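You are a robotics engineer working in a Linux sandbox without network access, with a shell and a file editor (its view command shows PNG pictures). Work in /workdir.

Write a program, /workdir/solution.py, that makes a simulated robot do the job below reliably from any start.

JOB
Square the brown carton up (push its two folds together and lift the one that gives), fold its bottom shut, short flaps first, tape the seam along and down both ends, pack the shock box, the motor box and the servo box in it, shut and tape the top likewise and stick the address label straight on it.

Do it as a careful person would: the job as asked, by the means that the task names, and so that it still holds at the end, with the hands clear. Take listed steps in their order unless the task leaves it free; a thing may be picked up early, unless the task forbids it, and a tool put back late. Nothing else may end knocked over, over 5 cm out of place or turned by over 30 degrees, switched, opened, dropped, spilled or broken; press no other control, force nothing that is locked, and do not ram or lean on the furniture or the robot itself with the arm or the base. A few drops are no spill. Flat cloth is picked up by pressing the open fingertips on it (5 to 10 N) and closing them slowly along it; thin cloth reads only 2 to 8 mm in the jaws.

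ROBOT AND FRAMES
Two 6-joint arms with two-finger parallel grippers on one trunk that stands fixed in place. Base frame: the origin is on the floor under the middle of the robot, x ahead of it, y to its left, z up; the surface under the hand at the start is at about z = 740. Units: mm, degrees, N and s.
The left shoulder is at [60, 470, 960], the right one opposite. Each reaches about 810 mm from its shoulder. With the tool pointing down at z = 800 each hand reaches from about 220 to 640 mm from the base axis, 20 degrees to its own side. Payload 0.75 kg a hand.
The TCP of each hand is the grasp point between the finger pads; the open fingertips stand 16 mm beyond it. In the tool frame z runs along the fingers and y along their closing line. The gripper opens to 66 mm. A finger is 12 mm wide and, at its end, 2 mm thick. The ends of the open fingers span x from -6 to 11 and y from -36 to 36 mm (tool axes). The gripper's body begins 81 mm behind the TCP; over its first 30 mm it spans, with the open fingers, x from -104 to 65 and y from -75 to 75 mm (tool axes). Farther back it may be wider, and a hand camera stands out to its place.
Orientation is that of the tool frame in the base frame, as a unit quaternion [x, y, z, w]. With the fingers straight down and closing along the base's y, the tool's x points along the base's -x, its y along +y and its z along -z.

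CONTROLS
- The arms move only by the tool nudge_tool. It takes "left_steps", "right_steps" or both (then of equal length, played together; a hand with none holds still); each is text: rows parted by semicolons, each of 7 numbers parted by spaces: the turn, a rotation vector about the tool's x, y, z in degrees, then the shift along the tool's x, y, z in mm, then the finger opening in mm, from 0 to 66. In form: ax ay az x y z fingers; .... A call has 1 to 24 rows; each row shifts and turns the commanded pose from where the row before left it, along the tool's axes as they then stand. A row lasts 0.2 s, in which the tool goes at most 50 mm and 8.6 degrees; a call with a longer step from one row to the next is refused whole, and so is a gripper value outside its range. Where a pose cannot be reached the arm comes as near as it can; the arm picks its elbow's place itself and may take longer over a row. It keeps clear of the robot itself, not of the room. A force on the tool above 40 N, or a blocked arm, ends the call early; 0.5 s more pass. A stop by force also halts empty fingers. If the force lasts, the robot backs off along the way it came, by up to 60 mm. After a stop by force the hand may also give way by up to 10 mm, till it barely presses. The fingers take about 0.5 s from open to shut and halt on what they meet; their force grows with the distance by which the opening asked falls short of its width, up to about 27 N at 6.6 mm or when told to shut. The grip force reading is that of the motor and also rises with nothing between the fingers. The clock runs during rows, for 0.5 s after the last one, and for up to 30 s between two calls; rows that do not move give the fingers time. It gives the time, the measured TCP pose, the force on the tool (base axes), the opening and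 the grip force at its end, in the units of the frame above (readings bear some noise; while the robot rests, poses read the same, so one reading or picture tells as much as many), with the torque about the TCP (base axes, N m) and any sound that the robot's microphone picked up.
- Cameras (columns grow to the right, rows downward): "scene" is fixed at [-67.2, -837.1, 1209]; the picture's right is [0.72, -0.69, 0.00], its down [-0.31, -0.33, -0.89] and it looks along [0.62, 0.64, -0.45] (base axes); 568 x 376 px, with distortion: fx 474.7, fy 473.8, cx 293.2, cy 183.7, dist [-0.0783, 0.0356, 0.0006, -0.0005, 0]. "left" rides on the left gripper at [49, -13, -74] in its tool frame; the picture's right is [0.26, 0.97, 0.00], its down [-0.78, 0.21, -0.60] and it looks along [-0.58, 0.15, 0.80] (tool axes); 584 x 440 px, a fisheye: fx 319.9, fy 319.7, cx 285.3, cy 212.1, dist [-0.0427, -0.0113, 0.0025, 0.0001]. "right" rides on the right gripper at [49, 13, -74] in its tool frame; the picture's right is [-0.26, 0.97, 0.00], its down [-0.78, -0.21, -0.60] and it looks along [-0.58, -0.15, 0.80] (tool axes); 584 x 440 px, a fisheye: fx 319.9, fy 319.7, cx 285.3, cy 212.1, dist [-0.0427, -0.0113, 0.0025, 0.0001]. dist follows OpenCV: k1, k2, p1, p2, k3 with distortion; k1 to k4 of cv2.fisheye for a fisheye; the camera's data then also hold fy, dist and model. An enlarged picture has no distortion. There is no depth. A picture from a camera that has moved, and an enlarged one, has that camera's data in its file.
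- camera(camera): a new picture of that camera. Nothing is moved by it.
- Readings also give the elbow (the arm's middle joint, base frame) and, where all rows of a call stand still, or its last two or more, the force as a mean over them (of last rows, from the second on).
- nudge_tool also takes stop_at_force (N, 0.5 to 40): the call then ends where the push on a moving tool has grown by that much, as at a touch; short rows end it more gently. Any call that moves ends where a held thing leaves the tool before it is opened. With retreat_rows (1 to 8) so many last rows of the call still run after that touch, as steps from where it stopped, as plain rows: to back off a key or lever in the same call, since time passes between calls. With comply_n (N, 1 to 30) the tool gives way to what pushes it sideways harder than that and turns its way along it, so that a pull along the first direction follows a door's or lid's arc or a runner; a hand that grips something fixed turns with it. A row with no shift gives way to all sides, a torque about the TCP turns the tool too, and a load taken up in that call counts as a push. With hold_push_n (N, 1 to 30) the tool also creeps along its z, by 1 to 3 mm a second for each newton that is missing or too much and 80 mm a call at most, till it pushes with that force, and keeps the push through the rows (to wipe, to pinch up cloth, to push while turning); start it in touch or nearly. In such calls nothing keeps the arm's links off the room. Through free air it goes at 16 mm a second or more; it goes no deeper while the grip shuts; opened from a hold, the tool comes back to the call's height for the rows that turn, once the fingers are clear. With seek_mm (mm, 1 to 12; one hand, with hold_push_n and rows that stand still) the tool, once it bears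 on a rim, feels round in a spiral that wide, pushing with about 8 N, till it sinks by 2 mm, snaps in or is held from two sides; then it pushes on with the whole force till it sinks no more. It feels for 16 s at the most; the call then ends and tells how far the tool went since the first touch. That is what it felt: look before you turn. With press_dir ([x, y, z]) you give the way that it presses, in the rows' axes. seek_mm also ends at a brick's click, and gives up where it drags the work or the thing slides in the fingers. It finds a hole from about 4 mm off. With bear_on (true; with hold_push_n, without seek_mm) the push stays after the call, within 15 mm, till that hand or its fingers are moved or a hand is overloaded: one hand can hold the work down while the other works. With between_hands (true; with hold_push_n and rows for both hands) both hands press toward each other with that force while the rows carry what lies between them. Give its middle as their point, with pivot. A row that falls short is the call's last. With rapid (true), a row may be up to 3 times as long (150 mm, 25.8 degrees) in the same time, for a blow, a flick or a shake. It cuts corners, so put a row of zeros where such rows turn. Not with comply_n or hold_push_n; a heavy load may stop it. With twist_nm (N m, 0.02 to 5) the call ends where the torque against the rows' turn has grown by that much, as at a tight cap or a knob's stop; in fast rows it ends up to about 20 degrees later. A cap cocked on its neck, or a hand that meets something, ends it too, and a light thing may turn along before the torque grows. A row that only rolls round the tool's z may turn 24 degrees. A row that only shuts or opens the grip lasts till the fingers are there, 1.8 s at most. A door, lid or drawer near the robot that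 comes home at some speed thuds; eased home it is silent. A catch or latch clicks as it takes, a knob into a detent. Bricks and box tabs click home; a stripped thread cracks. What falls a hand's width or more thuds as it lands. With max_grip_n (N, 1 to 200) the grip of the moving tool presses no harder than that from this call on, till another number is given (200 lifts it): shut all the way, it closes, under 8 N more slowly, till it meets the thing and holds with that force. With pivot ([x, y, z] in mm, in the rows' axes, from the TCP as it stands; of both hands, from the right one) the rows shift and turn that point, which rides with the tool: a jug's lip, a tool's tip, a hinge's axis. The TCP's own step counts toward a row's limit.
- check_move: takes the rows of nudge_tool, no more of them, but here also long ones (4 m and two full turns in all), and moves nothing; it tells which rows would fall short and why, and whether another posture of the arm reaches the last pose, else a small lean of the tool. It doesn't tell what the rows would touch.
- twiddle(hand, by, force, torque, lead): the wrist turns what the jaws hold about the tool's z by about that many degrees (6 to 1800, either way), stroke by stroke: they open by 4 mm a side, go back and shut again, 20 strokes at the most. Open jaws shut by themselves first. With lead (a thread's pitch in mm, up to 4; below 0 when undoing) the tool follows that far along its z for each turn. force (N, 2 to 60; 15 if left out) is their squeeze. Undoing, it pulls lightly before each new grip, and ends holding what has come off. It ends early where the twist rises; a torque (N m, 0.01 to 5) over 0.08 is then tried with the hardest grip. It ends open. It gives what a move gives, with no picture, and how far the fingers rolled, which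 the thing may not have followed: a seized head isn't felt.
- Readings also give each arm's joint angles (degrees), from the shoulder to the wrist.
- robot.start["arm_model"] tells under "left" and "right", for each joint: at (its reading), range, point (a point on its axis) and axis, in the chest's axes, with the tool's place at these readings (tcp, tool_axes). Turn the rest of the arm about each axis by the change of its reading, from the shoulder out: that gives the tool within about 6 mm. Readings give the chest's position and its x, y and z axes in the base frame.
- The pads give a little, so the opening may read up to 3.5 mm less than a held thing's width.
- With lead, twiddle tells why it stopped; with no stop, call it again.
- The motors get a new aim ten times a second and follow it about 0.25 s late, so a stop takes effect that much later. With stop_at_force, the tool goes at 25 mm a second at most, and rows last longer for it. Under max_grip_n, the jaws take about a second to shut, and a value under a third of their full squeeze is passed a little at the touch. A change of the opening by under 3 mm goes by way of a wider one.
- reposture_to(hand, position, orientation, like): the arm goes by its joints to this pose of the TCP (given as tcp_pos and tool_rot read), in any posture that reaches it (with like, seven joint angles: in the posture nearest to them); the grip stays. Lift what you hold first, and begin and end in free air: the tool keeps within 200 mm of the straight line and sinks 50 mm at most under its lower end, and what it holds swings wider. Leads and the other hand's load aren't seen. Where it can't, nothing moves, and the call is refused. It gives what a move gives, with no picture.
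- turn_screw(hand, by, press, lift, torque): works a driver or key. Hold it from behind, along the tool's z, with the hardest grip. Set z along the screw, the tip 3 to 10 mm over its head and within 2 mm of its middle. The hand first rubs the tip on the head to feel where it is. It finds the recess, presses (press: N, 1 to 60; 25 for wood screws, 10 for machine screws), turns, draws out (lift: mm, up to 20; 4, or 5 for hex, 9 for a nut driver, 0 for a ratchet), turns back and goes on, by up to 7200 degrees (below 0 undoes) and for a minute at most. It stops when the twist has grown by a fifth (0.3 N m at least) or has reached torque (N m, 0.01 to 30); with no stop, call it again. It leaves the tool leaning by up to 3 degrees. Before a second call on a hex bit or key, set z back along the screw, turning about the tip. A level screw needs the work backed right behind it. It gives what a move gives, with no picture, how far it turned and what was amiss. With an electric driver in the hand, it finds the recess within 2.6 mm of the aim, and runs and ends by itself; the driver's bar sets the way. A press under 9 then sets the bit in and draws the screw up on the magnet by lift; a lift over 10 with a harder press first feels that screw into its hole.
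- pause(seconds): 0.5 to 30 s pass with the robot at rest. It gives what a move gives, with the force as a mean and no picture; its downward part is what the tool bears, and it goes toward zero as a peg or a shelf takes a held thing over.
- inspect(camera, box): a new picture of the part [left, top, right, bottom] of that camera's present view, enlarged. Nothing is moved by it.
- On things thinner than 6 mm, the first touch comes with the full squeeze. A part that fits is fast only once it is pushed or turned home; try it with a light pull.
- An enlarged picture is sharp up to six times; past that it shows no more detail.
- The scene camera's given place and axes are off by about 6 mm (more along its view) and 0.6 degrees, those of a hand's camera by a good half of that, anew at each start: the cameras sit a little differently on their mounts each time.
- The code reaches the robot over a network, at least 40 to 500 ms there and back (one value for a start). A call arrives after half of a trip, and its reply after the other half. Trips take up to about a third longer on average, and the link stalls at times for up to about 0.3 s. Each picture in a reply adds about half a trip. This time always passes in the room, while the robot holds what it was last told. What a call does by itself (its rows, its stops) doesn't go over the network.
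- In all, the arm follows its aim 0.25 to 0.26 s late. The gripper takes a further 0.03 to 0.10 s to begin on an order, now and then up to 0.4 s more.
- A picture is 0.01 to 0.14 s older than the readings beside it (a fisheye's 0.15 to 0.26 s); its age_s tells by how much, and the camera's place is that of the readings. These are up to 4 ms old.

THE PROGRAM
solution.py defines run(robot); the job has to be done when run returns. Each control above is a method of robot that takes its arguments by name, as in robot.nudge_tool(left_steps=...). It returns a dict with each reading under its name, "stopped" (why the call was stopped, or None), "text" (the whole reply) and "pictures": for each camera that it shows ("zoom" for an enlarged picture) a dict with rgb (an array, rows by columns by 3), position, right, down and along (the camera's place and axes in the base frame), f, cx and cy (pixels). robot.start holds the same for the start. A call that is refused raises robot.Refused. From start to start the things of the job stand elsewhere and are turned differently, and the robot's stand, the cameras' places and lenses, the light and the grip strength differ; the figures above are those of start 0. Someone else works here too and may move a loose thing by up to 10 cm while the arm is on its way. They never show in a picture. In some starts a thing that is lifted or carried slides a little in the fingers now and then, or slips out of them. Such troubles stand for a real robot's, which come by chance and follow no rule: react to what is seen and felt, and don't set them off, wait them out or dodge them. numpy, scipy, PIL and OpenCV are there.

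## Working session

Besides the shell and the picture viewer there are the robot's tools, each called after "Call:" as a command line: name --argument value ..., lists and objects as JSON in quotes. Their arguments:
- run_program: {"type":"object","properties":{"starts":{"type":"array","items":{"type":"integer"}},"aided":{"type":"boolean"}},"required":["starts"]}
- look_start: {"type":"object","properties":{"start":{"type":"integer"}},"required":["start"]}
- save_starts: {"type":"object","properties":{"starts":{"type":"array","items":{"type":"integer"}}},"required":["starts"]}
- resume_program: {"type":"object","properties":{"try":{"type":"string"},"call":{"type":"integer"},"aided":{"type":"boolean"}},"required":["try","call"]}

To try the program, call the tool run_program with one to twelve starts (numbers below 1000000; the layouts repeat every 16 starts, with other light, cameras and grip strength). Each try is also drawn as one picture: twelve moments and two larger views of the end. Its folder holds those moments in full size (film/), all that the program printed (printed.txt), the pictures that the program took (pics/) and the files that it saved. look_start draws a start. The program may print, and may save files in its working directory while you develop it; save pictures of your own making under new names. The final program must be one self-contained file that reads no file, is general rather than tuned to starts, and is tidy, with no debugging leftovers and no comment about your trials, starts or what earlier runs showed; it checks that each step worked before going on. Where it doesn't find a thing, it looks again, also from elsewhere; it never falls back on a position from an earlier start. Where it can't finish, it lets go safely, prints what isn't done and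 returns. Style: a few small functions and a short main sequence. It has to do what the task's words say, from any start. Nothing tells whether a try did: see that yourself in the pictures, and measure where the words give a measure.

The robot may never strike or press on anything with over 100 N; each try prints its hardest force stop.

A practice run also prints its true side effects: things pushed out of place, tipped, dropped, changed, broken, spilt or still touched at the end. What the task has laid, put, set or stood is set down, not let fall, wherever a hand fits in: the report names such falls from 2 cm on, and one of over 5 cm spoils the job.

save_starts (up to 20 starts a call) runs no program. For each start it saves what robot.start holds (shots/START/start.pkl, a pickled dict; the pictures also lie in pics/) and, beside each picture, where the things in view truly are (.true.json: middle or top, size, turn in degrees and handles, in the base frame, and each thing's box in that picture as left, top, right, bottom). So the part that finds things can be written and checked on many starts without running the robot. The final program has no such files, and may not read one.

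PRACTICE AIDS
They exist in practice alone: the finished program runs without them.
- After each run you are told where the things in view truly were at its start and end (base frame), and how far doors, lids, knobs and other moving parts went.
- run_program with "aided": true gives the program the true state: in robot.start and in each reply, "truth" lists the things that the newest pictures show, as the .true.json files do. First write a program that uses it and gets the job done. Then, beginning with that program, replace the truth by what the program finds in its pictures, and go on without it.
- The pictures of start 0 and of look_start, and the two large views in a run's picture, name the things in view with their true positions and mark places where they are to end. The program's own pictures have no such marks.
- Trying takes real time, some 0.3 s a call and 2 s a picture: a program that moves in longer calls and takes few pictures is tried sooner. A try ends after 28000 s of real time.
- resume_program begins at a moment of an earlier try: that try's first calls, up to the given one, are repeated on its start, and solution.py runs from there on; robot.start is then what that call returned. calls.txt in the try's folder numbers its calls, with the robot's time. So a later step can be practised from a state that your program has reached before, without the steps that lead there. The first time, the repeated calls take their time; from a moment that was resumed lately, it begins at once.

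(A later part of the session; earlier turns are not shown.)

```bash
cd /workdir && ls src tools && cat src/core.py
```

```text
src:
core.py
dbg.py
e1.py
e1_025.py
e1_026.py
e1_027.py
e1_031.py
e1_033.py
e1_034.py
e1_037.py
e1_038.py
e1_039.py
e1_041.py
e1_042.py
e_sq.py
lib0.py

tools:
cam0.py
dry.py
gam.py
jerr.py
last.sh
mk.py
mont.py
ortho.py
seam.py
stiff.py
top.py
top2.py
import cv2
import numpy as np
from scipy.optimize import least_squares
from scipy.spatial.transform import Rotation

X, Y, Z = np.eye(3)
TABLE = 740.0


class Failed(Exception):
    """A step of the job could not be done."""


# ---------------------------------------------------------------- geometry

def sin(deg):
    return np.sin(np.radians(deg))


def cos(deg):
    return np.cos(np.radians(deg))


def unit(v):
    return np.asarray(v, float) / np.linalg.norm(v)


def heading(v):
    return np.degrees(np.arctan2(v[1], v[0]))


def wrap(deg, period=360):
    return (deg + period / 2) % period - period / 2


def turn(axis, deg=1.0):
    return Rotation.from_rotvec(np.asarray(axis, float) * deg, degrees=True).as_matrix()


def rotvec(R):
    return Rotation.from_matrix(R).as_rotvec(degrees=True)


def axes(z, x):
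    """The orientation with its z along z and its x as near to x as can be."""
    z = unit(z)
    y = unit(np.cross(z, x))
    return np.column_stack([np.cross(y, z), y, z])


def pointing(azimuth, tilt=0.0, roll=0.0):
    """Fingers raised by tilt from straight down toward azimuth; without roll the camera is below."""
    return turn(Z, azimuth) @ turn(Y, 180 - tilt) @ turn(Z, roll)


class Pose:
    """A place p with axes R. For a hand, p lies between the fingertips and gap is their opening."""

    def __init__(self, p=(0, 0, 0), R=np.eye(3), gap=None):
        self.p, self.R, self.gap = np.array(p, float), R, gap

    def __matmul__(self, other):
        return Pose(self.at(other.p), self.R @ other.R, other.gap)

    def __add__(self, shift):
        return Pose(self.p + shift, self.R, self.gap)

    def at(self, points):
        return np.asarray(points, float) @ self.R.T + self.p

    def inverse(self):
        return Pose(-self.p @ self.R, self.R.T)

    def opened(self, gap):
        return Pose(self.p, self.R, gap)

    def toward(self, other, part):
        R = self.R @ turn(rotvec(self.R.T @ other.R), part)
        return Pose(self.p + (other.p - self.p) * part, R, other.gap)

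    @property
    def yaw(self):
        return heading(self.R[:, 0])


def placed(x, y, yaw, z=TABLE):
    return Pose((x, y, z), turn(Z, yaw))


# ---------------------------------------------------------------- arms

class Arm:
    """One arm's kinematics, and the commands that make up for its soft joints."""

    UPPER, FORE, HAND = np.array([59.55, 0, 300]), 300.0, np.array([3, 0, 216.0])
    TIP = np.array([3, 0, 16.0])
    FLANGE = np.column_stack([-Z, Y, X])
    LIMITS = np.array([[-175, -104, 30, -165, -105, -175], [175, 70, 178, 165, 126, 175]])
    STIFFNESS = np.array([1.1, 6.0, 4.0, 1.2, 1.1, 0.2])    # N m per degree

    def __init__(self, name, side):
        self.name = name
        self.shoulder = np.array([60, -470 * side, 960.0])
        self.signs = np.array([side, 1, 1, side, 1, side])
        self.drag = np.zeros(6)
        self.push = np.zeros(3)
        self.point = np.zeros(3)    # where the push acts, in the hand's axes
        self.goal = self.sent = self.pose = self.joints = self.force = None

    def forward(self, joints):
        q = joints * self.signs
        upper = turn(Z, q[0]) @ turn(Y, q[1])
        fore = upper @ turn(Y, q[2] - 90)
        R = fore @ Rotation.from_euler("XYX", q[3:], degrees=True).as_matrix() @ self.FLANGE
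        return Pose(self.shoulder + upper @ self.UPPER + fore[:, 0] * self.FORE + R @ self.HAND, R)

    def wrist(self, pose):
        return pose.at(-self.HAND) - self.shoulder

    def stretch(self, pose):
        return np.linalg.norm(self.wrist(pose))

    def postures(self, pose):
        """The two sets of joint angles that reach pose."""
        w, upper = self.wrist(pose), np.linalg.norm(self.UPPER)
        d = min(np.linalg.norm(w), upper + self.FORE - 0.01)
        bend = np.degrees(np.arccos((d * d - upper ** 2 - self.FORE ** 2) / (2 * upper * self.FORE)))
        rise = np.degrees(np.arcsin(unit(w)[2]) + np.arcsin(self.FORE * sin(bend) / d))
        crook = np.degrees(np.arcsin(self.UPPER[0] / upper))
        arm = [heading(w), 90 - rise - crook, bend + crook]
        fore = turn(Z, arm[0]) @ turn(Y, bend - rise)
        a, b, c = Rotation.from_matrix(fore.T @ pose.R @ self.FLANGE.T).as_euler("XYX", degrees=True)
        return [np.r_[arm, a, b, c] * self.signs, np.r_[arm, wrap(a + 180), -b, wrap(c + 180)] * self.signs]

    def follow(self, pose, joints):
        """The joint angles for pose that continue from joints."""
        return min((joints + wrap(q - joints) for q in self.postures(pose)), key=lambda q: abs(q - joints).max())

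    def margin(self, joints):
        return min((joints - self.LIMITS[0]).min(), (self.LIMITS[1] - joints).min())

    def room(self, path, joints):
        """How far the joints stay from their ends along path, starting from joints."""
        least = self.margin(joints)
        for a, b in zip(path, path[1:]):
            for part in (0.25, 0.5, 0.75, 1):
                joints = self.follow(a.toward(b, part), joints)
                least = min(least, self.margin(joints))
        return least

    def ease(self, path):
        """How many degrees path stays from the joints' ends and from a straight wrist."""
        bent = min(self.postures(pose)[0][4] for pose in path)
        return min(bent / 2 + 4, max(self.room(path, q) for q in self.postures(path[0])))

    def easiest(self, paths):
        """The first of paths that is easy, or else the least hard."""
        return max(paths, key=lambda path: min(self.ease(path), 14))

    def way_to(self, path):
        """Poses that lead to path[0] by turning the joints evenly, without the hand dipping on the way."""
        start = self.joints
        end = max(self.postures(path[0]), key=lambda q: min(self.room(path, q), 6) - abs(q - start).max() / 1000)
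        count = 1 + int(max(abs(end - start).max() / 7, np.linalg.norm(path[0].p - self.goal.p) / 33))
        way = []
        for part in np.arange(1, count) / count:
            q = start + (end - start) * part
            for _ in range(3):
                pose = self.forward(q)
                dip = self.goal.toward(path[0], part).p[2] - pose.p[2]
                q[:3] = self.postures(pose + Z * max(dip, 0) * 0.7)[0][:3]
            way.append(self.forward(q).opened(path[0].gap))
        return way + [path[0]]

    def command(self, pose, push):
        """What to send so that the hand comes to pose against sag and friction, pushing with push."""
        q = self.follow(pose, self.joints)
        self.drag = np.clip(self.drag + (q - self.joints) / 0.2, -1, 1)
        self.joints, self.goal, self.push = q, pose, push
        out = np.hypot(*self.wrist(pose)[:2]) / 400
        friction = np.array([0.15, 0.2 + 0.42 * out, 0.3, 0.18, 0.22, 0.05])
        sag = np.array([0, 0.25 + 0.67 * out, 0.35, 0, 0, 0])
        if push.any():
            here = self.forward(q).at(self.point)
            levers = np.array([self.forward(q + d).at(self.point) - here for d in np.eye(6) * np.degrees(0.001)])
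            q = q + levers @ push / self.STIFFNESS
        return self.forward(q + friction * self.drag - sag).opened(pose.gap)

    def row(self, pose, push):
        """One row of nudge_tool."""
        to = self.command(pose, push) @ Pose(-self.TIP)
        step, self.sent = self.sent.inverse() @ to, to
        return " ".join(f"{v:.4f}" for v in (*rotvec(step.R), *step.p, pose.gap))

    def read(self, reply):
        tcp = Pose(reply[self.name + "_tcp_pos"], Rotation.from_quat(reply[self.name + "_tool_rot"]).as_matrix())
        self.pose = tcp @ Pose(self.TIP, gap=reply[self.name + "_grip_width"])
        self.force = np.array(reply[self.name + "_force"])
        self.angles = np.delete(reply[self.name + "_joint angles"], 2)

    def rest(self, gap):
        """Take the measured pose as the commanded one, as the robot does after a stop."""
        self.goal, self.sent = self.pose.opened(gap), self.pose @ Pose(-self.TIP)
        self.joints, self.push = self.follow(self.pose, self.angles), np.zeros(3)


class Rig:
    """Moves the two arms along paths of fingertip poses."""

    def __init__(self, robot):
        self.robot = robot
        self.arms = self.left, self.right = Arm("left", -1), Arm("right", 1)
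        self.read(robot.pause(seconds=0.5))
        for arm in self.arms:
            arm.rest(min(arm.pose.gap, 66))
            if not globals().get("STATE"):
                robot.reposture_to(hand=arm.name, position=arm.sent.p.tolist(), like=np.insert(arm.angles, 2, 0).tolist(),
                                   orientation=Rotation.from_matrix(arm.sent.R).as_quat().tolist())

    def read(self, reply):
        self.reply = reply
        for arm in self.arms:
            arm.read(reply)

    def move(self, paths, speed=30, spin=7, push=None, **options):
        """Play the arms' paths together, at so many mm and degrees a row. Returns why it stopped early."""
        paths = {arm: path if isinstance(path, list) else [path] for arm, path in paths.items()}
        steps = [{arm: arm.goal for arm in paths}]
        for k in range(max(map(len, paths.values()))):
            here = steps[-1]
            there = {arm: path[min(k, len(path) - 1)] for arm, path in paths.items()}
            there = {arm: to.opened(here[arm].gap) if to.gap is None else to for arm, to in there.items()}
            legs = [here[arm].inverse() @ there[arm] for arm in paths]
            count = 1 + int(max(max(np.linalg.norm(s.p) / speed, np.linalg.norm(rotvec(s.R)) / spin) for s in legs))
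            steps += [{arm: here[arm].toward(there[arm], (i + 1) / count) for arm in paths} for i in range(count)]
        for first in range(1, len(steps), 24):
            rows = {arm: [] for arm in paths}
            for k, step in enumerate(steps[first:first + 24], first):
                for arm in paths:
                    change = (push or {}).get(arm, 0) - arm.push
                    change *= min(1, max(3 / (np.linalg.norm(change) + 1e-9), 1 / (len(steps) - k)))
                    rows[arm].append(arm.row(step[arm], arm.push + change))
            self.read(self.robot.nudge_tool(**{a.name + "_steps": ";".join(r) for a, r in rows.items()}, **options))
            if "out of reach" in self.reply["text"]:
                raise Failed("a hand cannot reach its place")
            if self.reply["stopped"]:
                for arm in paths:
                    arm.rest(arm.goal.gap)
                return self.reply["stopped"]
        return None

    def travel(self, paths, **options):
        """Bring each arm to the first pose of its path, in the posture from which the rest is easiest."""
        paths = {arm: path if isinstance(path, list) else [path] for arm, path in paths.items()}
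        self.move({arm: arm.way_to(path) for arm, path in paths.items()}, **{"speed": 38, "spin": 7.5, **options})

    def grip(self, arm, gap, **options):
        self.move({arm: [arm.goal.opened(gap)] * 2}, push={arm: arm.push}, **options)
        return arm.pose.gap
```

```bash
cd /workdir && cat src/e1.py && cat src/dbg.py && cat tools/mk.py
```

```text
def main(g):
    L,R=g.arms; g.robot.quiet=True
    B=placed(401,-174,114)
    P=B@Pose((-70,0,65),pointing(180,0,0),66)
    g.travel({R:P+Z*140,L:Pose((380,150,930),pointing(-60,10),66)}); g.move({R:[P,P+B.R@X*-105]},speed=10); g.move({R:R.goal+Z*150}); pic(g,"right")
    for name,x in (("shock box",-62),("motor box",-9),("servo box",50)):
        pic(g,"left"); t=g.robot.truth[name]; h=t["size"][2]
        box=placed(*t["centre"][:2],t["yaw"],746+h); spot=placed(335,0,-60,740+h)
        hold=Pose((0,0,-15),pointing(0,15),66)
        g.travel({L:box@hold+Z*90}); pic(g,"left"); g.move({L:box@hold},speed=12); print(g.grip(L,0))
        hold=hold.opened(0)
        g.move({L:[box@hold+Z*80,spot@hold+Z*86]},speed=20); pic(g); g.move({L:spot@hold},speed=10); g.grip(L,66); g.move({L:[L.goal+Z*80,Pose((330,220,930),pointing(-60,10),66)]})
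        hold=Pose((0,0,-13),pointing(180,0),66)
        g.travel({R:spot@hold+Z*170}); pic(g,"right"); t=g.robot.truth[name]; box=placed(*t["centre"][:2],t["yaw"],740+h)
        g.move({R:[box@hold+Z*60,box@hold]},speed=14); w=g.grip(R,0); hold=hold.opened(0)
        t=g.robot.truth["inside"]; B=placed(*t["top"][:2],t["yaw"]+180)
        put=B@Pose((x,0,8+h+6),turn(Z,90))@hold
        g.move({R:[box@hold+Z*170,put+Z*150]},speed=25); pic(g,"right"); g.robot.quiet=False; g.move({R:put},speed=12); zoom(g,B.p+Z*100); g.grip(R,w+9); g.robot.quiet=True; pic(g,"right"); g.move({R:R.goal+Z*160},speed=20); pic(g,"right")


# ---- development aids (not part of the final program)
import pickle, sys
np.set_printoptions(precision=1, suppress=True, linewidth=200)
class Spy:
    def __init__(s, robot): s.r = robot; s.start = robot.start; s.Refused = robot.Refused; s.truth = {}; s.told = {}; s.n = 0; s.log = []; s.quiet = False; s.rig = None; s.note(robot.start)
    def note(s, r):
        if r.get("pictures"):
            for t in r.get("truth", []): s.truth[t["name"].replace("brown carton ", "")] = t
    def tell(s, r):
        out = {}
        for t in sorted(r.get("truth", []), key=lambda t: t["name"]):
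            n = t["name"].replace("brown carton ", "")
            if "now" in t: out[n] = "".join(w[0] for w in n.split()) + f"={round(t['now'])}"
            elif "centre" in t and "shirt" not in n: out[n] = f"{n.split()[-1] if 'box' not in n else n[:5]}{np.array(t.get('centre'), int)}y{t.get('yaw')}t{t.get('tilt')}"
            elif n == "inside": out[n] = f"in{np.array(t.get('top'), int)}"
        new = [o for n, o in out.items() if s.told.get(n) != o]; s.told.update(out)
        if new: print(f"{s.n}   T:", *new)
    def __getattr__(s, k):
        def f(**kw):
            s.n += 1; r = getattr(s.r, k)(**kw); s.note(r); g = getattr(s, "rig", None)
            s.log.append((s.n, k, {a: b for a, b in kw.items() if "steps" not in a}, {a: b for a, b in r.items() if a not in ("pictures", "text")}, g and [(a.goal.p, a.goal.R, a.goal.gap, a.sent.p, a.sent.R, a.drag, a.push, a.joints) for a in g.arms]))
            if k in ("camera", "inspect"): s.tell(r)
            elif g:
                extra = [l for l in r["text"].split("\n") if "stopped" in l or "reach" in l or "sound" in l.lower() or "heard" in l]
                for a in g.arms:
                    if (a.name + "_steps" in kw or kw.get("hand") == a.name) and (extra or not s.quiet):
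                        a.read(r); fr = sys._getframe(1)
                        while fr.f_code.co_name in ("move", "swing", "travel", "grip"): fr = fr.f_back
                        print(f"{s.n} {fr.f_code.co_name[:9]} {a.name[0]} {np.round(a.pose.p).astype(int)} e{a.pose.p - a.goal.p} r{np.round(rotvec(a.pose.R @ a.goal.R.T)).astype(int)} F{np.round(a.force).astype(int)} g{a.pose.gap}".replace("  ", " ").replace("[ ", "["), *[e[:150] for e in extra]); extra = []
            return r
        return f
def zoom(g, P, half=200):
    c = g.scene = getattr(g, "scene", None) or g.robot.start.get("pictures", {}).get("scene") or g.robot.camera(camera="scene")["pictures"]["scene"]
    q = np.array([c["right"], c["down"], c["along"]]) @ (P - np.array(c["position"]))
    u, v, k = c["cx"] + c["f"] * q[0] / q[2], c["cy"] + c["f"] * q[1] / q[2], c["f"] * half / q[2]
    g.robot.inspect(camera="scene", box=[int(b) for b in [max(0, u - 1.5 * k), max(0, v - k), min(568, u + 1.5 * k), min(376, v + k)]])
def pic(g, cam="scene"): return g.robot.camera(camera=cam)["pictures"][cam]
def run(robot):
    spy = Spy(robot); g = (Job if "Job" in globals() else Rig)(spy); spy.rig = g
    if "STATE" in globals():
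        spy.n += STATE[0]; spy.truth = {**STATE[2], **spy.truth}
        for a, v in zip(g.arms, STATE[1]):
            v = [np.array(x) for x in v]
            a.goal, a.sent, a.drag, a.push, a.joints = Pose(v[0], v[1], float(v[2])), Pose(v[3], v[4]), v[5], v[6], v[7]
    try: main(g)
    except Failed as e: print("FAILED", e)
    finally: pickle.dump(spy.log, open("log.pkl", "wb")); print(" " * 2700)
"""mk.py exp.py [start | rundir:call] [v]: builds solution.py from the parts and dry-runs it."""
import sys,os,pickle,json,io,contextlib,importlib
sys.path[:0]=['.','src']
import numpy as np, lib0
from lib0 import *
exp,where=sys.argv[1],sys.argv[2]
parts=[p for p in('core','vision','job') if os.path.exists(f'src/{p}.py')]+['dbg']
src=''.join(open(f'src/{p}.py').read() for p in parts)+open('src/'+exp).read()
reading=None; T={}
if ':' in where:
    d,call=where.split(':'); call=int(call); n=int(d.split('start')[1])%16
    log=[e for e in pickle.load(open(d+'/log.pkl','rb')) if e[0]<=call]
    old=open(d+'/solution.py').read()
    if '\nSTATE=' in old: T=eval(old.split('\nSTATE=')[1].split('\n')[0])[2]
    for e in log:
        if e[1] in('camera','inspect'):
            for t in e[3].get('truth',[]): T[t['name'].replace('brown carton ','')]=t
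        if 'left_tcp_pos' in e[3]: reading=e[3]
    st=[[np.asarray(x).tolist() for x in a] for a in log[-1][4]]
    src+='\nSTATE='+repr((call,st,T))+'\n'
else: n=int(where)%16
open('solution.py','w').write(src)
import solution
GUN={10:([437,-571,769],-3),6:([435,-467,769],-4),15:([503,-643,769],1)}
LIM=np.array([[-175,175],[-104,70],[12,178],[-175,175],[-105,126],[-175,175]])
class Mock:
    class Refused(Exception): pass
    def __init__(s):
        s.start=pickle.load(open(f'shots/{n}/start.pkl','rb')); s.T={}
        for c in ['scene','right','left']:
            for t in json.load(open(f'shots/{n}/pics/000_{c}.true.json'))['things']: s.T[t['name']]=t
        if n in GUN: s.T['red tape gun']=dict(name='red tape gun',centre=GUN[n][0],yaw=GUN[n][1],size=[307,125,58],tilt=0)
        s.T.update({t['name']:t for t in T.values()})
        if reading: s.start.update(reading)
        s.start['truth']=list(s.T.values()); s.n=0; s.out=[]
        s.P={h:(np.array(s.start[h+'_tcp_pos']),Rot.from_quat(s.start[h+'_tool_rot']).as_matrix()) for h in SH}
        if reading: s.P={h:(np.array(a[3]),np.array(a[4])) for h,a in zip(SH,st)}; s.n=call
        s.q={h:np.delete(s.start[h+'_joint angles'],2) for h in SH}; s.g={L:66,R_:66}
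    def reply(s):
        r=dict(s.start); r['text']=''; r['stopped']=None
        for h in SH:
            r[h+'_tcp_pos']=list(s.P[h][0]); r[h+'_tool_rot']=list(Rot.from_matrix(s.P[h][1]).as_quat()); r[h+'_joint angles']=list(np.insert(s.q[h],2,0)); r[h+'_grip_width']=s.g[h]
        return r
    def nudge_tool(s,left_steps=None,right_steps=None,**o):
        s.n+=1; w={}
        rows={h:[[float(x) for x in r.split()] for r in t.split(';')] for h,t in ((L,left_steps),(R_,right_steps)) if t}
        for k in range(len(next(iter(rows.values())))):
            for h in rows:
                r=rows[h][k]; p,R=s.P[h]; p,R=s.P[h]=(p+R@r[3:6],R@Rot.from_rotvec(r[:3],degrees=True).as_matrix()); s.g[h]=r[6]
                if np.linalg.norm(r[:3])>8.6 or np.linalg.norm(r[3:6])>50: w[h,'LONGROW']=1
                qs=[ik(h,p,R,f) for f in (1,-1)]
                if qs[0] is None: w[h,'STRETCH']=round(reach(h,p,R)); continue
                q=min(qs,key=lambda q:abs(q-s.q[h]).max())
                if abs(q-s.q[h]).max()>30: w[h,'JUMP']=np.round(q)
                s.q[h]=q
                if (q<LIM[:,0]+2).any() or (q>LIM[:,1]-2).any(): w[h,'LIMIT']=np.round(q)
                o_=L if h==R_ else R_; other=np.vstack(list(hand_points(o_,*s.P[o_],s.g[o_]).values()))
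                for part,P in hand_points(h,p,R,r[6]).items():
                    ds={n:box_dist(P,t['centre'],turn(Z,t['yaw']),t['size']) for n,t in s.T.items() if n in('label feeder','address label','shock box','motor box','servo box','red tape gun') and t['centre'][2]<830}
                    if 'red tape gun' in ds:
                        t=s.T['red tape gun']; Rg=turn(Z,t['yaw']); o0=np.array(t['centre'])-Rg@(93.5,17.6,0)
                        ds['red tape gun']=min(box_dist(P,o0+Rg@c,Rg,z) for c,z in (((0,0,0),(120,22,34)),((123,26,0),(100,100,50)),((123,26,0),(30,30,58)),((205,-15,0),(85,60,52))))
                    ds['platform']=box_dist(P,[-35,0,790],np.eye(3),[400,1300,90])
                    if part!='finger': ds['table']=P[:,2].min()-740
                    if np.linalg.norm(s.P[L][0]-s.P[R_][0])<400: ds['hand']=np.linalg.norm(P[:,None]-other,axis=2).min()-5
                    for nm,d in ds.items():
                        if d<10: w[h,part,nm]=min(round(d),w.get((h,part,nm),99))
        if w or len(sys.argv)>3: s.out.append(f'call {s.n} '+' '.join(f"{'/'.join(k)}={v}" for k,v in w.items())+' '+' '.join(h[0]+str(np.round(s.q[h]).astype(int)) for h in rows))
        return s.reply()
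    def reposture_to(s,hand,position,orientation,like):
        s.n+=1; s.P[hand]=(np.array(position),Rot.from_quat(orientation).as_matrix()); q=s.q[hand]=np.delete(like,2)
        if (q<LIM[:,0]+2).any() or (q>LIM[:,1]-2).any(): s.out.append(f'call {s.n} go LIMIT {hand} {q}')
        return s.reply()
    def __getattr__(s,k):
        def f(**kw):
            s.n+=1; r=s.reply(); r['pictures']=dict(r['pictures'],zoom=r['pictures']['scene']); return r
        return f
if 'nodry' not in sys.argv:
    m=Mock(); solution.DRY=True
    try:
        with contextlib.redirect_stdout(io.StringIO()) as o: solution.run(m)
    finally: print('\n'.join(m.out+[l for l in o.getvalue().split('\n') if 'FAILED' in l or 'ease' in l]) or 'clear'); os.remove('log.pkl')
```

Call:
resume_program --try "runs/042_start6" --call 259 --aided true

```text
start 6: the program ran to its end; ended at 630 s after 75 calls; force stops 0; side effects: none; picture: runs/043_start6/film.png
truly, at the start (base frame, mm): brown carton middle [503.0, -113.0, 742.0], turned -97.0 degrees; shock box middle [409.0, 196.0, 758.0], turned -77.0 degrees; brown carton inside top [459.0, -108.0, 818.0], turned -97.0 degrees; motor box middle [344.0, 120.0, 767.0], turned -77.0 degrees; servo box middle [319.0, 233.0, 762.0], turned -77.0 degrees; address label middle [585.0, 154.0, 815.0], turned -96.0 degrees; spares board middle [370.0, 177.0, 743.0], turned -77.0 degrees; brown carton left bottom flap middle [423.0, -73.0, 748.0], turned to 0.0 degrees (shut 90.0, open 0.0); brown carton front bottom flap middle [415.0, -103.0, 742.0], turned to 0.0 degrees (shut 90.0, open 0.0); brown carton back bottom flap middle [398.0, -252.0, 751.0], turned to 0.0 degrees (shut 90.0, open 0.0); brown carton left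 wall middle [507.0, -83.0, 748.0], turned to 2.0 degrees (shut 90.0, open 0.0); label feeder middle [611.0, 151.0, 777.0], turned -96.0 degrees; brown carton right bottom flap middle [398.0, -282.0, 744.0], turned to -0.0 degrees (shut 90.0, open 0.0); brown carton back wall middle [486.0, -262.0, 751.0], turned to 178.0 degrees (shut 90.0, open 0.0); brown carton left top flap middle [591.0, -93.0, 748.0], turned to 0.0 degrees (shut 90.0, open 0.0); brown carton front top flap middle [592.0, -124.0, 742.0], turned to 0.0 degrees (shut 90.0, open 0.0)
truly, at the end (base frame, mm): brown carton middle [519.0, -237.0, 792.0], turned -73.0 degrees; shock box middle [472.0, -318.0, 759.0], turned -161.0 degrees; brown carton inside top [446.0, -260.0, 748.0], turned -73.0 degrees; motor box middle [458.0, -269.0, 765.0], turned -160.0 degrees; servo box middle [437.0, -215.0, 763.0], turned -162.0 degrees; address label middle [585.0, 154.0, 815.0], turned -96.0 degrees; brown carton left top flap middle [403.0, -130.0, 858.0], turned to -60.0 degrees (shut 90.0, open 0.0); brown carton front top flap middle [550.0, -227.0, 863.0], turned to -59.2 degrees (shut 90.0, open 0.0); brown carton back top flap middle [342.0, -299.0, 860.0], turned to -63.1 degrees (shut 90.0, open 0.0); brown carton left wall middle [415.0, -161.0, 792.0], turned to 87.4 degrees (shut 90.0, open 0.0); brown carton back wall middle [375.0, -289.0, 792.0], turned to 92.6 degrees (shut 90.0, open 0.0); brown carton left bottom flap middle [428.0, -197.0, 745.0], turned to 89.7 degrees (shut 90.0, open 0.0); brown carton right top flap middle [490.0, -396.0, 858.0], turned to -61.2 degrees (shut 90.0, open 0.0); brown carton front bottom flap middle [483.0, -248.0, 742.0], turned to 90.0 degrees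 (shut 90.0, open 0.0); spares board middle [370.0, 177.0, 743.0], turned -77.0 degrees; brown carton back bottom flap middle [411.0, -277.0, 742.0], turned to 90.0 degrees (shut 90.0, open 0.0)
truly, parts that move: brown carton left bottom flap turns from 90 (shut) to 0 (open) degrees: 0 at the start, 0 to 89.9 on the way, 89.7 at the end; brown carton front bottom flap turns from 90 (shut) to 0 (open) degrees: 0 at the start, 0 to 90.2 on the way, 90 at the end; brown carton back bottom flap turns from 90 (shut) to 0 (open) degrees: 0 at the start, 0 to 90 on the way, 90 at the end; brown carton left wall turns from 90 (shut) to 0 (open) degrees: 2 at the start, 2 to 87.4 on the way, 87.4 at the end; brown carton right bottom flap turns from 90 (shut) to 0 (open) degrees: -0 at the start, -0 to 91.8 on the way, 89.7 at the end; brown carton back wall turns from 90 (shut) to 0 (open) degrees: 178 at the start, 92.6 to 178 on the way, 92.6 at the end; brown carton left top flap turns from 90 (shut) to 0 (open) degrees: 0 at the start, -102.9 to 0 on the way, -60 at the end; brown carton front top flap turns from 90 (shut) to 0 (open) degrees: 0 at the start, -101.7 to 1.5 on the way, -59.2 at the end
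```

```bash
cd /workdir && for f in 026 027 031 033 034; do echo "#### $f"; cat src/e1_$f.py; done
```

```text
#### 026
def flat(g):
    t=g.robot.truth["brown carton"]; C=placed(*t["centre"][:2],t["yaw"]+90)
    return C@Pose((0,107,0))      # origin: middle of the left fold; x along the tube, -y across to the right fold
def main(g):
    L,R=g.arms; pic(g); C=flat(g); S=270; RO=-90
    P=C.at((-20,-62,9)); hold=Pose(P,pointing(heading(P-L.shoulder),33),60)
    sg=np.sign(pointing(0,52,RO)[2,1])
    low=lambda d,z,w=66: C@Pose((d,-S,z),pointing(0,52,RO))@Pose((0,(w/2+2)*sg,0),gap=w)
    g.travel({R:low(-140,100)}); g.travel({L:hold+Z*100})
    g.move({L:hold+Z*20,R:low(-140,20)})
    g.move({L:hold,R:low(-140,8)},speed=8)
    g.move({L:[hold]*5},push={L:-Z*12})
    g.move({R:low(-140,1)},speed=3)
    z0=1+(R.pose.p-R.goal.p)[2]; pic(g,"right"); C=flat(g)
    g.move({R:[low(-140,z0+3),low(-119,z0+3)]},speed=4); pic(g,"right")
    g.grip(R,0); pic(g,"right"); C=flat(g)
    along=lambda r,phi,tilt,gap: C@Pose((-51-r*cos(phi),-S,10.5+r*sin(phi)),pointing(0,tilt,RO),gap)
    g.move({R:[along(70,30,48,0),along(70,45,42,0),along(70,58,36,0)]},speed=6)
    g.grip(R,24); pic(g,"right"); C=flat(g)
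    g.move({R:[along(55,55,40,24),along(35,42,48,24),along(15,45,50,20)]},speed=6)
    g.grip(R,0); pic(g,"right"); C=flat(g)
    g.move({L:[hold+Z*60,hold+(-80,200,200)]},speed=20)
    def held(F,al,th,phi):
        d1=-Y*cos(al)+Z*sin(al); d2=-Y*cos(al-th)+Z*sin(al-th); n=Y*sin(al-th)+Z*cos(al-th)
        z=X*cos(phi)-n*sin(phi)
        return C@Pose(F+d1*152+d2*(S-152)-X*51-z*15,axes(z,d2))
    F0=Z*5; F1=-Y*150+Z*3
    g.move({R:[held(F0+(F1-F0)*k/8+Z*min(20,10*k),2+108*k/8,2,max(10,40-6*k)) for k in range(1,9)]},speed=25,spin=6); pic(g)
    g.move({R:[held(F1,110+.35*t,t,p) for t,p in ((2,10),(20,10),(45,10),(75,10),(105,10),(130,12),(142,18))]},speed=10,spin=4); pic(g)
    g.move({R:[held(F1,110+.35*t,t,15) for t in (120,90)]+[held(F1+Z*60,130,90,15)]},speed=20); pic(g)
    B=placed(410,-230,105)
    st=B@Pose((-13,-76,190),axes(-Z*cos(10)+Y*sin(10),-X))
    g.move({R:st+Z*50},speed=20); pic(g)
    g.move({R:st+Z*10},speed=10); pic(g)
    g.move({R:st+Z*-3},speed=5); pic(g)
    g.grip(R,30); pic(g)
    g.move({R:st+Z*85}); pic(g); pic(g,"right")
    for t in g.robot.truth.values():
        if "carton" in t["name"]: print(t)
#### 027
def main(g):
    L,R=g.arms
    B=placed(410,-230,105)
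    hand=Pose((-13,-76,65),axes(-Z*cos(10)+Y*sin(10),-X))
    way=[Pose(B.p+Z*(125*cos(a)+75*sin(a)+30+a*.3)+X*a,turn(Z,105-a/6)@turn(X,-a))@hand for a in (90,70,50,30,15,0)]
    g.move({R:way[0]},speed=20); pic(g)
    g.move({R:way[1:3]},speed=20); pic(g)
    g.move({R:way[3:]},speed=20); pic(g)
    st=way[-1]+Z*-30
    g.move({R:st+Z*-3},speed=5); pic(g)
    g.grip(R,30); pic(g)
    g.move({R:st+Z*85}); pic(g); pic(g,"right")
    for t in g.robot.truth.values():
        if "wall" in t["name"]: print(t)
#### 031
def main(g):
    L,R=g.arms
    B=placed(411,-245,102,913)
    def finger(s,x,y,z,roll=0,gap=66,outer=False,t=65):
        # frame of the hand's own end: x inward from the end wall, y inward from the straddled long wall
        E=B@placed(0,0,90+90*s,0)
        return E@Pose((-104+x,73-y,z),pointing(0,t,180+roll))@Pose((0,(gap/2+1)*(1 if outer else -1),0),gap=gap)
    short=lambda s,phi,r,y=48: finger(s,r*sin(phi)-4*cos(phi),y,r*cos(phi)+6*sin(phi))
    g.grip(R,24); g.move({R:R.goal+Z*75})
    g.travel({R:[finger(-1,-50,48,110),short(-1,90,50),finger(-1,52,38,6,50)]}); g.move({R:finger(-1,-40,48,62)}); pic(g)
    g.move({R:[short(-1,*a) for a in ((0,62),(15,62),(30,62),(45,60),(60,56),(75,53),(90,52))]},speed=8,push={R:-Z*7}); pic(g,"right"); pic(g)
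    g.move({R:[finger(-1,52,48,4,35),finger(-1,52,48,3,70)]},speed=8,push={R:-Z*7}); pic(g,"right")
    g.move({R:[finger(-1,52,48,3,75,w) for w in (58,50,42,34)]},speed=8,push={R:-Z*7}); pic(g,"right"); pic(g)
    g.move({R:[finger(-1,66,42,32,50,55,True),finger(-1,66,44,29,0,66,True,55)]},speed=8,push={R:-Z*7}); pic(g,"right")
    g.move({R:[finger(-1,66,50,16,-20,66,True,40),finger(-1,66,52,8,-30,66,True,30)]},speed=8,push={R:-Z*10}); pic(g,"right"); pic(g)
    g.move({R:[finger(-1,66,52,8,-30,w,True,30) for w in (55,44,33,22,11,0)]},speed=8,push={R:-Z*12}); pic(g,"right")
    g.move({L:[finger(1,52,-28,50,0,66,True)]},speed=8); pic(g,"left")
    g.move({L:[finger(1,52,30,50,0,66,True)]},speed=8); pic(g,"left")
    g.move({L:[finger(1,52,65,36,0,66,True)]},speed=8); pic(g,"left")
    g.move({L:[finger(1,52,55,20,0,66,True,55),finger(1,52,42,8,0,66,True,50)]},speed=8,push={L:-Z*12}); pic(g,"left"); pic(g)
    g.move({L:[L.goal]*3},push={L:-Z*20})
    g.move({R:R.goal+Z*60},speed=15); pic(g,"right"); zoom(g,B.p)
#### 033
def main(g):
    L,R=g.arms
    B=placed(411,-245,102,911)
    def on(side,phi,r,along=0,off=4):
        half,z=(104,0) if side%180==0 else (75,3.5)
        return (B@placed(0,0,side,0)).at((half-r*sin(phi)+off*cos(phi),along,z+r*cos(phi)+off*sin(phi)))
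    def ori(az,t,roll,lean=0): return B.R@turn(X,lean)@pointing(az,t,roll)
    g.grip(R,24); g.move({R:R.goal+Z*75})
    tip=lambda phi,r,t: Pose(on(180,phi,r,12),ori(0,t,90,-10),0)
    g.travel({R:[tip(-20,120,50),tip(90,50,40)]}); g.move({R:tip(-30,70,50)})
    g.move({R:[tip(0,62,50),tip(30,60,50),tip(60,56,50),tip(90,52,40),tip(110,50,30),tip(130,48,15),tip(152,45,0)]},speed=8,push={R:-Z*5-B.R@X*5}); g.robot.pause(seconds=8); zoom(g,B.p)
    g.move({R:[tip(110,50,10),tip(70,60,10)]},speed=15)
    stop=lambda x,z: Pose(B.at((107+x,-12,z)),ori(180,62,180),66)
    g.move({L:[L.goal+Z*50,stop(30,40),stop(20,-35),stop(0,-35)]},speed=15); pic(g)
    tip=lambda phi,r,t: Pose(on(0,phi,r,-12),ori(0,t,90,-10),0)
    g.move({R:[R.goal+Z*45,tip(30,70,30)]})
    g.move({R:[tip(60,56,30),tip(90,52,30),tip(110,50,30),tip(130,48,30),tip(152,45,25)]},speed=8,push={R:-Z*5+B.R@X*5}); g.robot.pause(seconds=8); zoom(g,B.p)
    g.move({R:[tip(110,50,30),tip(70,60,30),tip(30,110,30)],L:stop(40,-20)},speed=15); zoom(g,B.p)
    t=g.robot.truth["inside"]; B=placed(*t["top"][:2],t["yaw"]+180,911)
    lt=lambda phi,r,t=53: Pose(on(90,phi,r,-45),ori(186,t,210),0)
    rt=lambda phi,r: Pose(on(-90,phi,r,45),ori(-15,35,0),0)
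    g.move({R:rt(-25,115)}); g.travel({L:[lt(-45,80,40)+B.R@X*90,lt(0,60)]}); g.move({L:lt(-35,72),R:rt(-35,72)}); g.move({L:lt(-10,58),R:rt(-10,58)}); pic(g)
    for ps,F in (((10,25),2),((40,55),2.5),((70,),2),((80,90),0)):
        g.move({L:[lt(p,55) for p in ps],R:[rt(p,55) for p in ps]},speed=6,push={L:B.R@(0,-F,-ps[-1]/14),R:B.R@(0,F,-ps[-1]/14)}); zoom(g,B.p)
    g.robot.pause(seconds=8)
    hold=Pose(B.at((55,0,8)),ori(180,50,180),66)
    g.move({L:[lt(55,58),lt(35,70)],R:[rt(55,58),rt(35,70)]},speed=10); pic(g)
    g.move({R:R.goal+B.R@(-150,30,20)})
    g.move({L:[hold+Z*65+B.R@X*15,hold+Z*45]},speed=15); pic(g,"left")
    g.move({L:hold},speed=6,push={L:-Z*20}); pic(g,"left"); zoom(g,B.p)
#### 034
def main(g):
    L,R=g.arms
    t=g.robot.truth["inside"]; B=placed(*t["top"][:2],t["yaw"]+180,914.5)
    def fork(s,phi,x,gap): return B@placed(0,0,90+90*s,0)@Pose((-104,-75,0),turn(X,-phi))@Pose((x,0,48),pointing(0,70,180),gap)
    both=lambda *a:{L:[fork(1,*x) for x in a],R:[fork(-1,*x) for x in a]}
    g.move({R:R.goal+B.R@(-150,30,20)})
    g.travel({R:[fork(-1,0,-40,66)+Z*50,fork(-1,65,32,0)]}); g.move(both((0,-30,66))); pic(g,"left"); pic(g,"right")
    g.move(both((0,32,66)),speed=15); g.move(both(*[(0,32,w) for w in (50,35,20,10,0,0)])); pic(g)
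    g.move(both(*[(p,32,0) for p in (15,30,45)]),speed=8,spin=5); zoom(g,B.p)
    g.move(both(*[(p,32,0) for p in (60,72)]),speed=8,spin=5); zoom(g,B.p)
    g.move(both(*[(p,32,0) for p in (82,)]),speed=8,spin=5); g.robot.pause(seconds=8); zoom(g,B.p)
    g.move(both((60,32,0),(45,32,0),(45,32,24),(45,32,24),(45,-25,24)),speed=12,spin=5); zoom(g,B.p)
    t=g.robot.truth["inside"]; B=placed(*t["top"][:2],t["yaw"]+180,914.5)
    hold=lambda x,z,w: B@Pose((104-x,0,z),pointing(180,58,180),w)
    g.move({L:[hold(-20,75,66),hold(55,75,66)]}); pic(g,"left")
    g.move({L:[hold(55,45,66),hold(55,25,56),hold(55,8,46)]},speed=6,push={L:-Z*16}); pic(g,"left"); pic(g,"right"); zoom(g,B.p)
```

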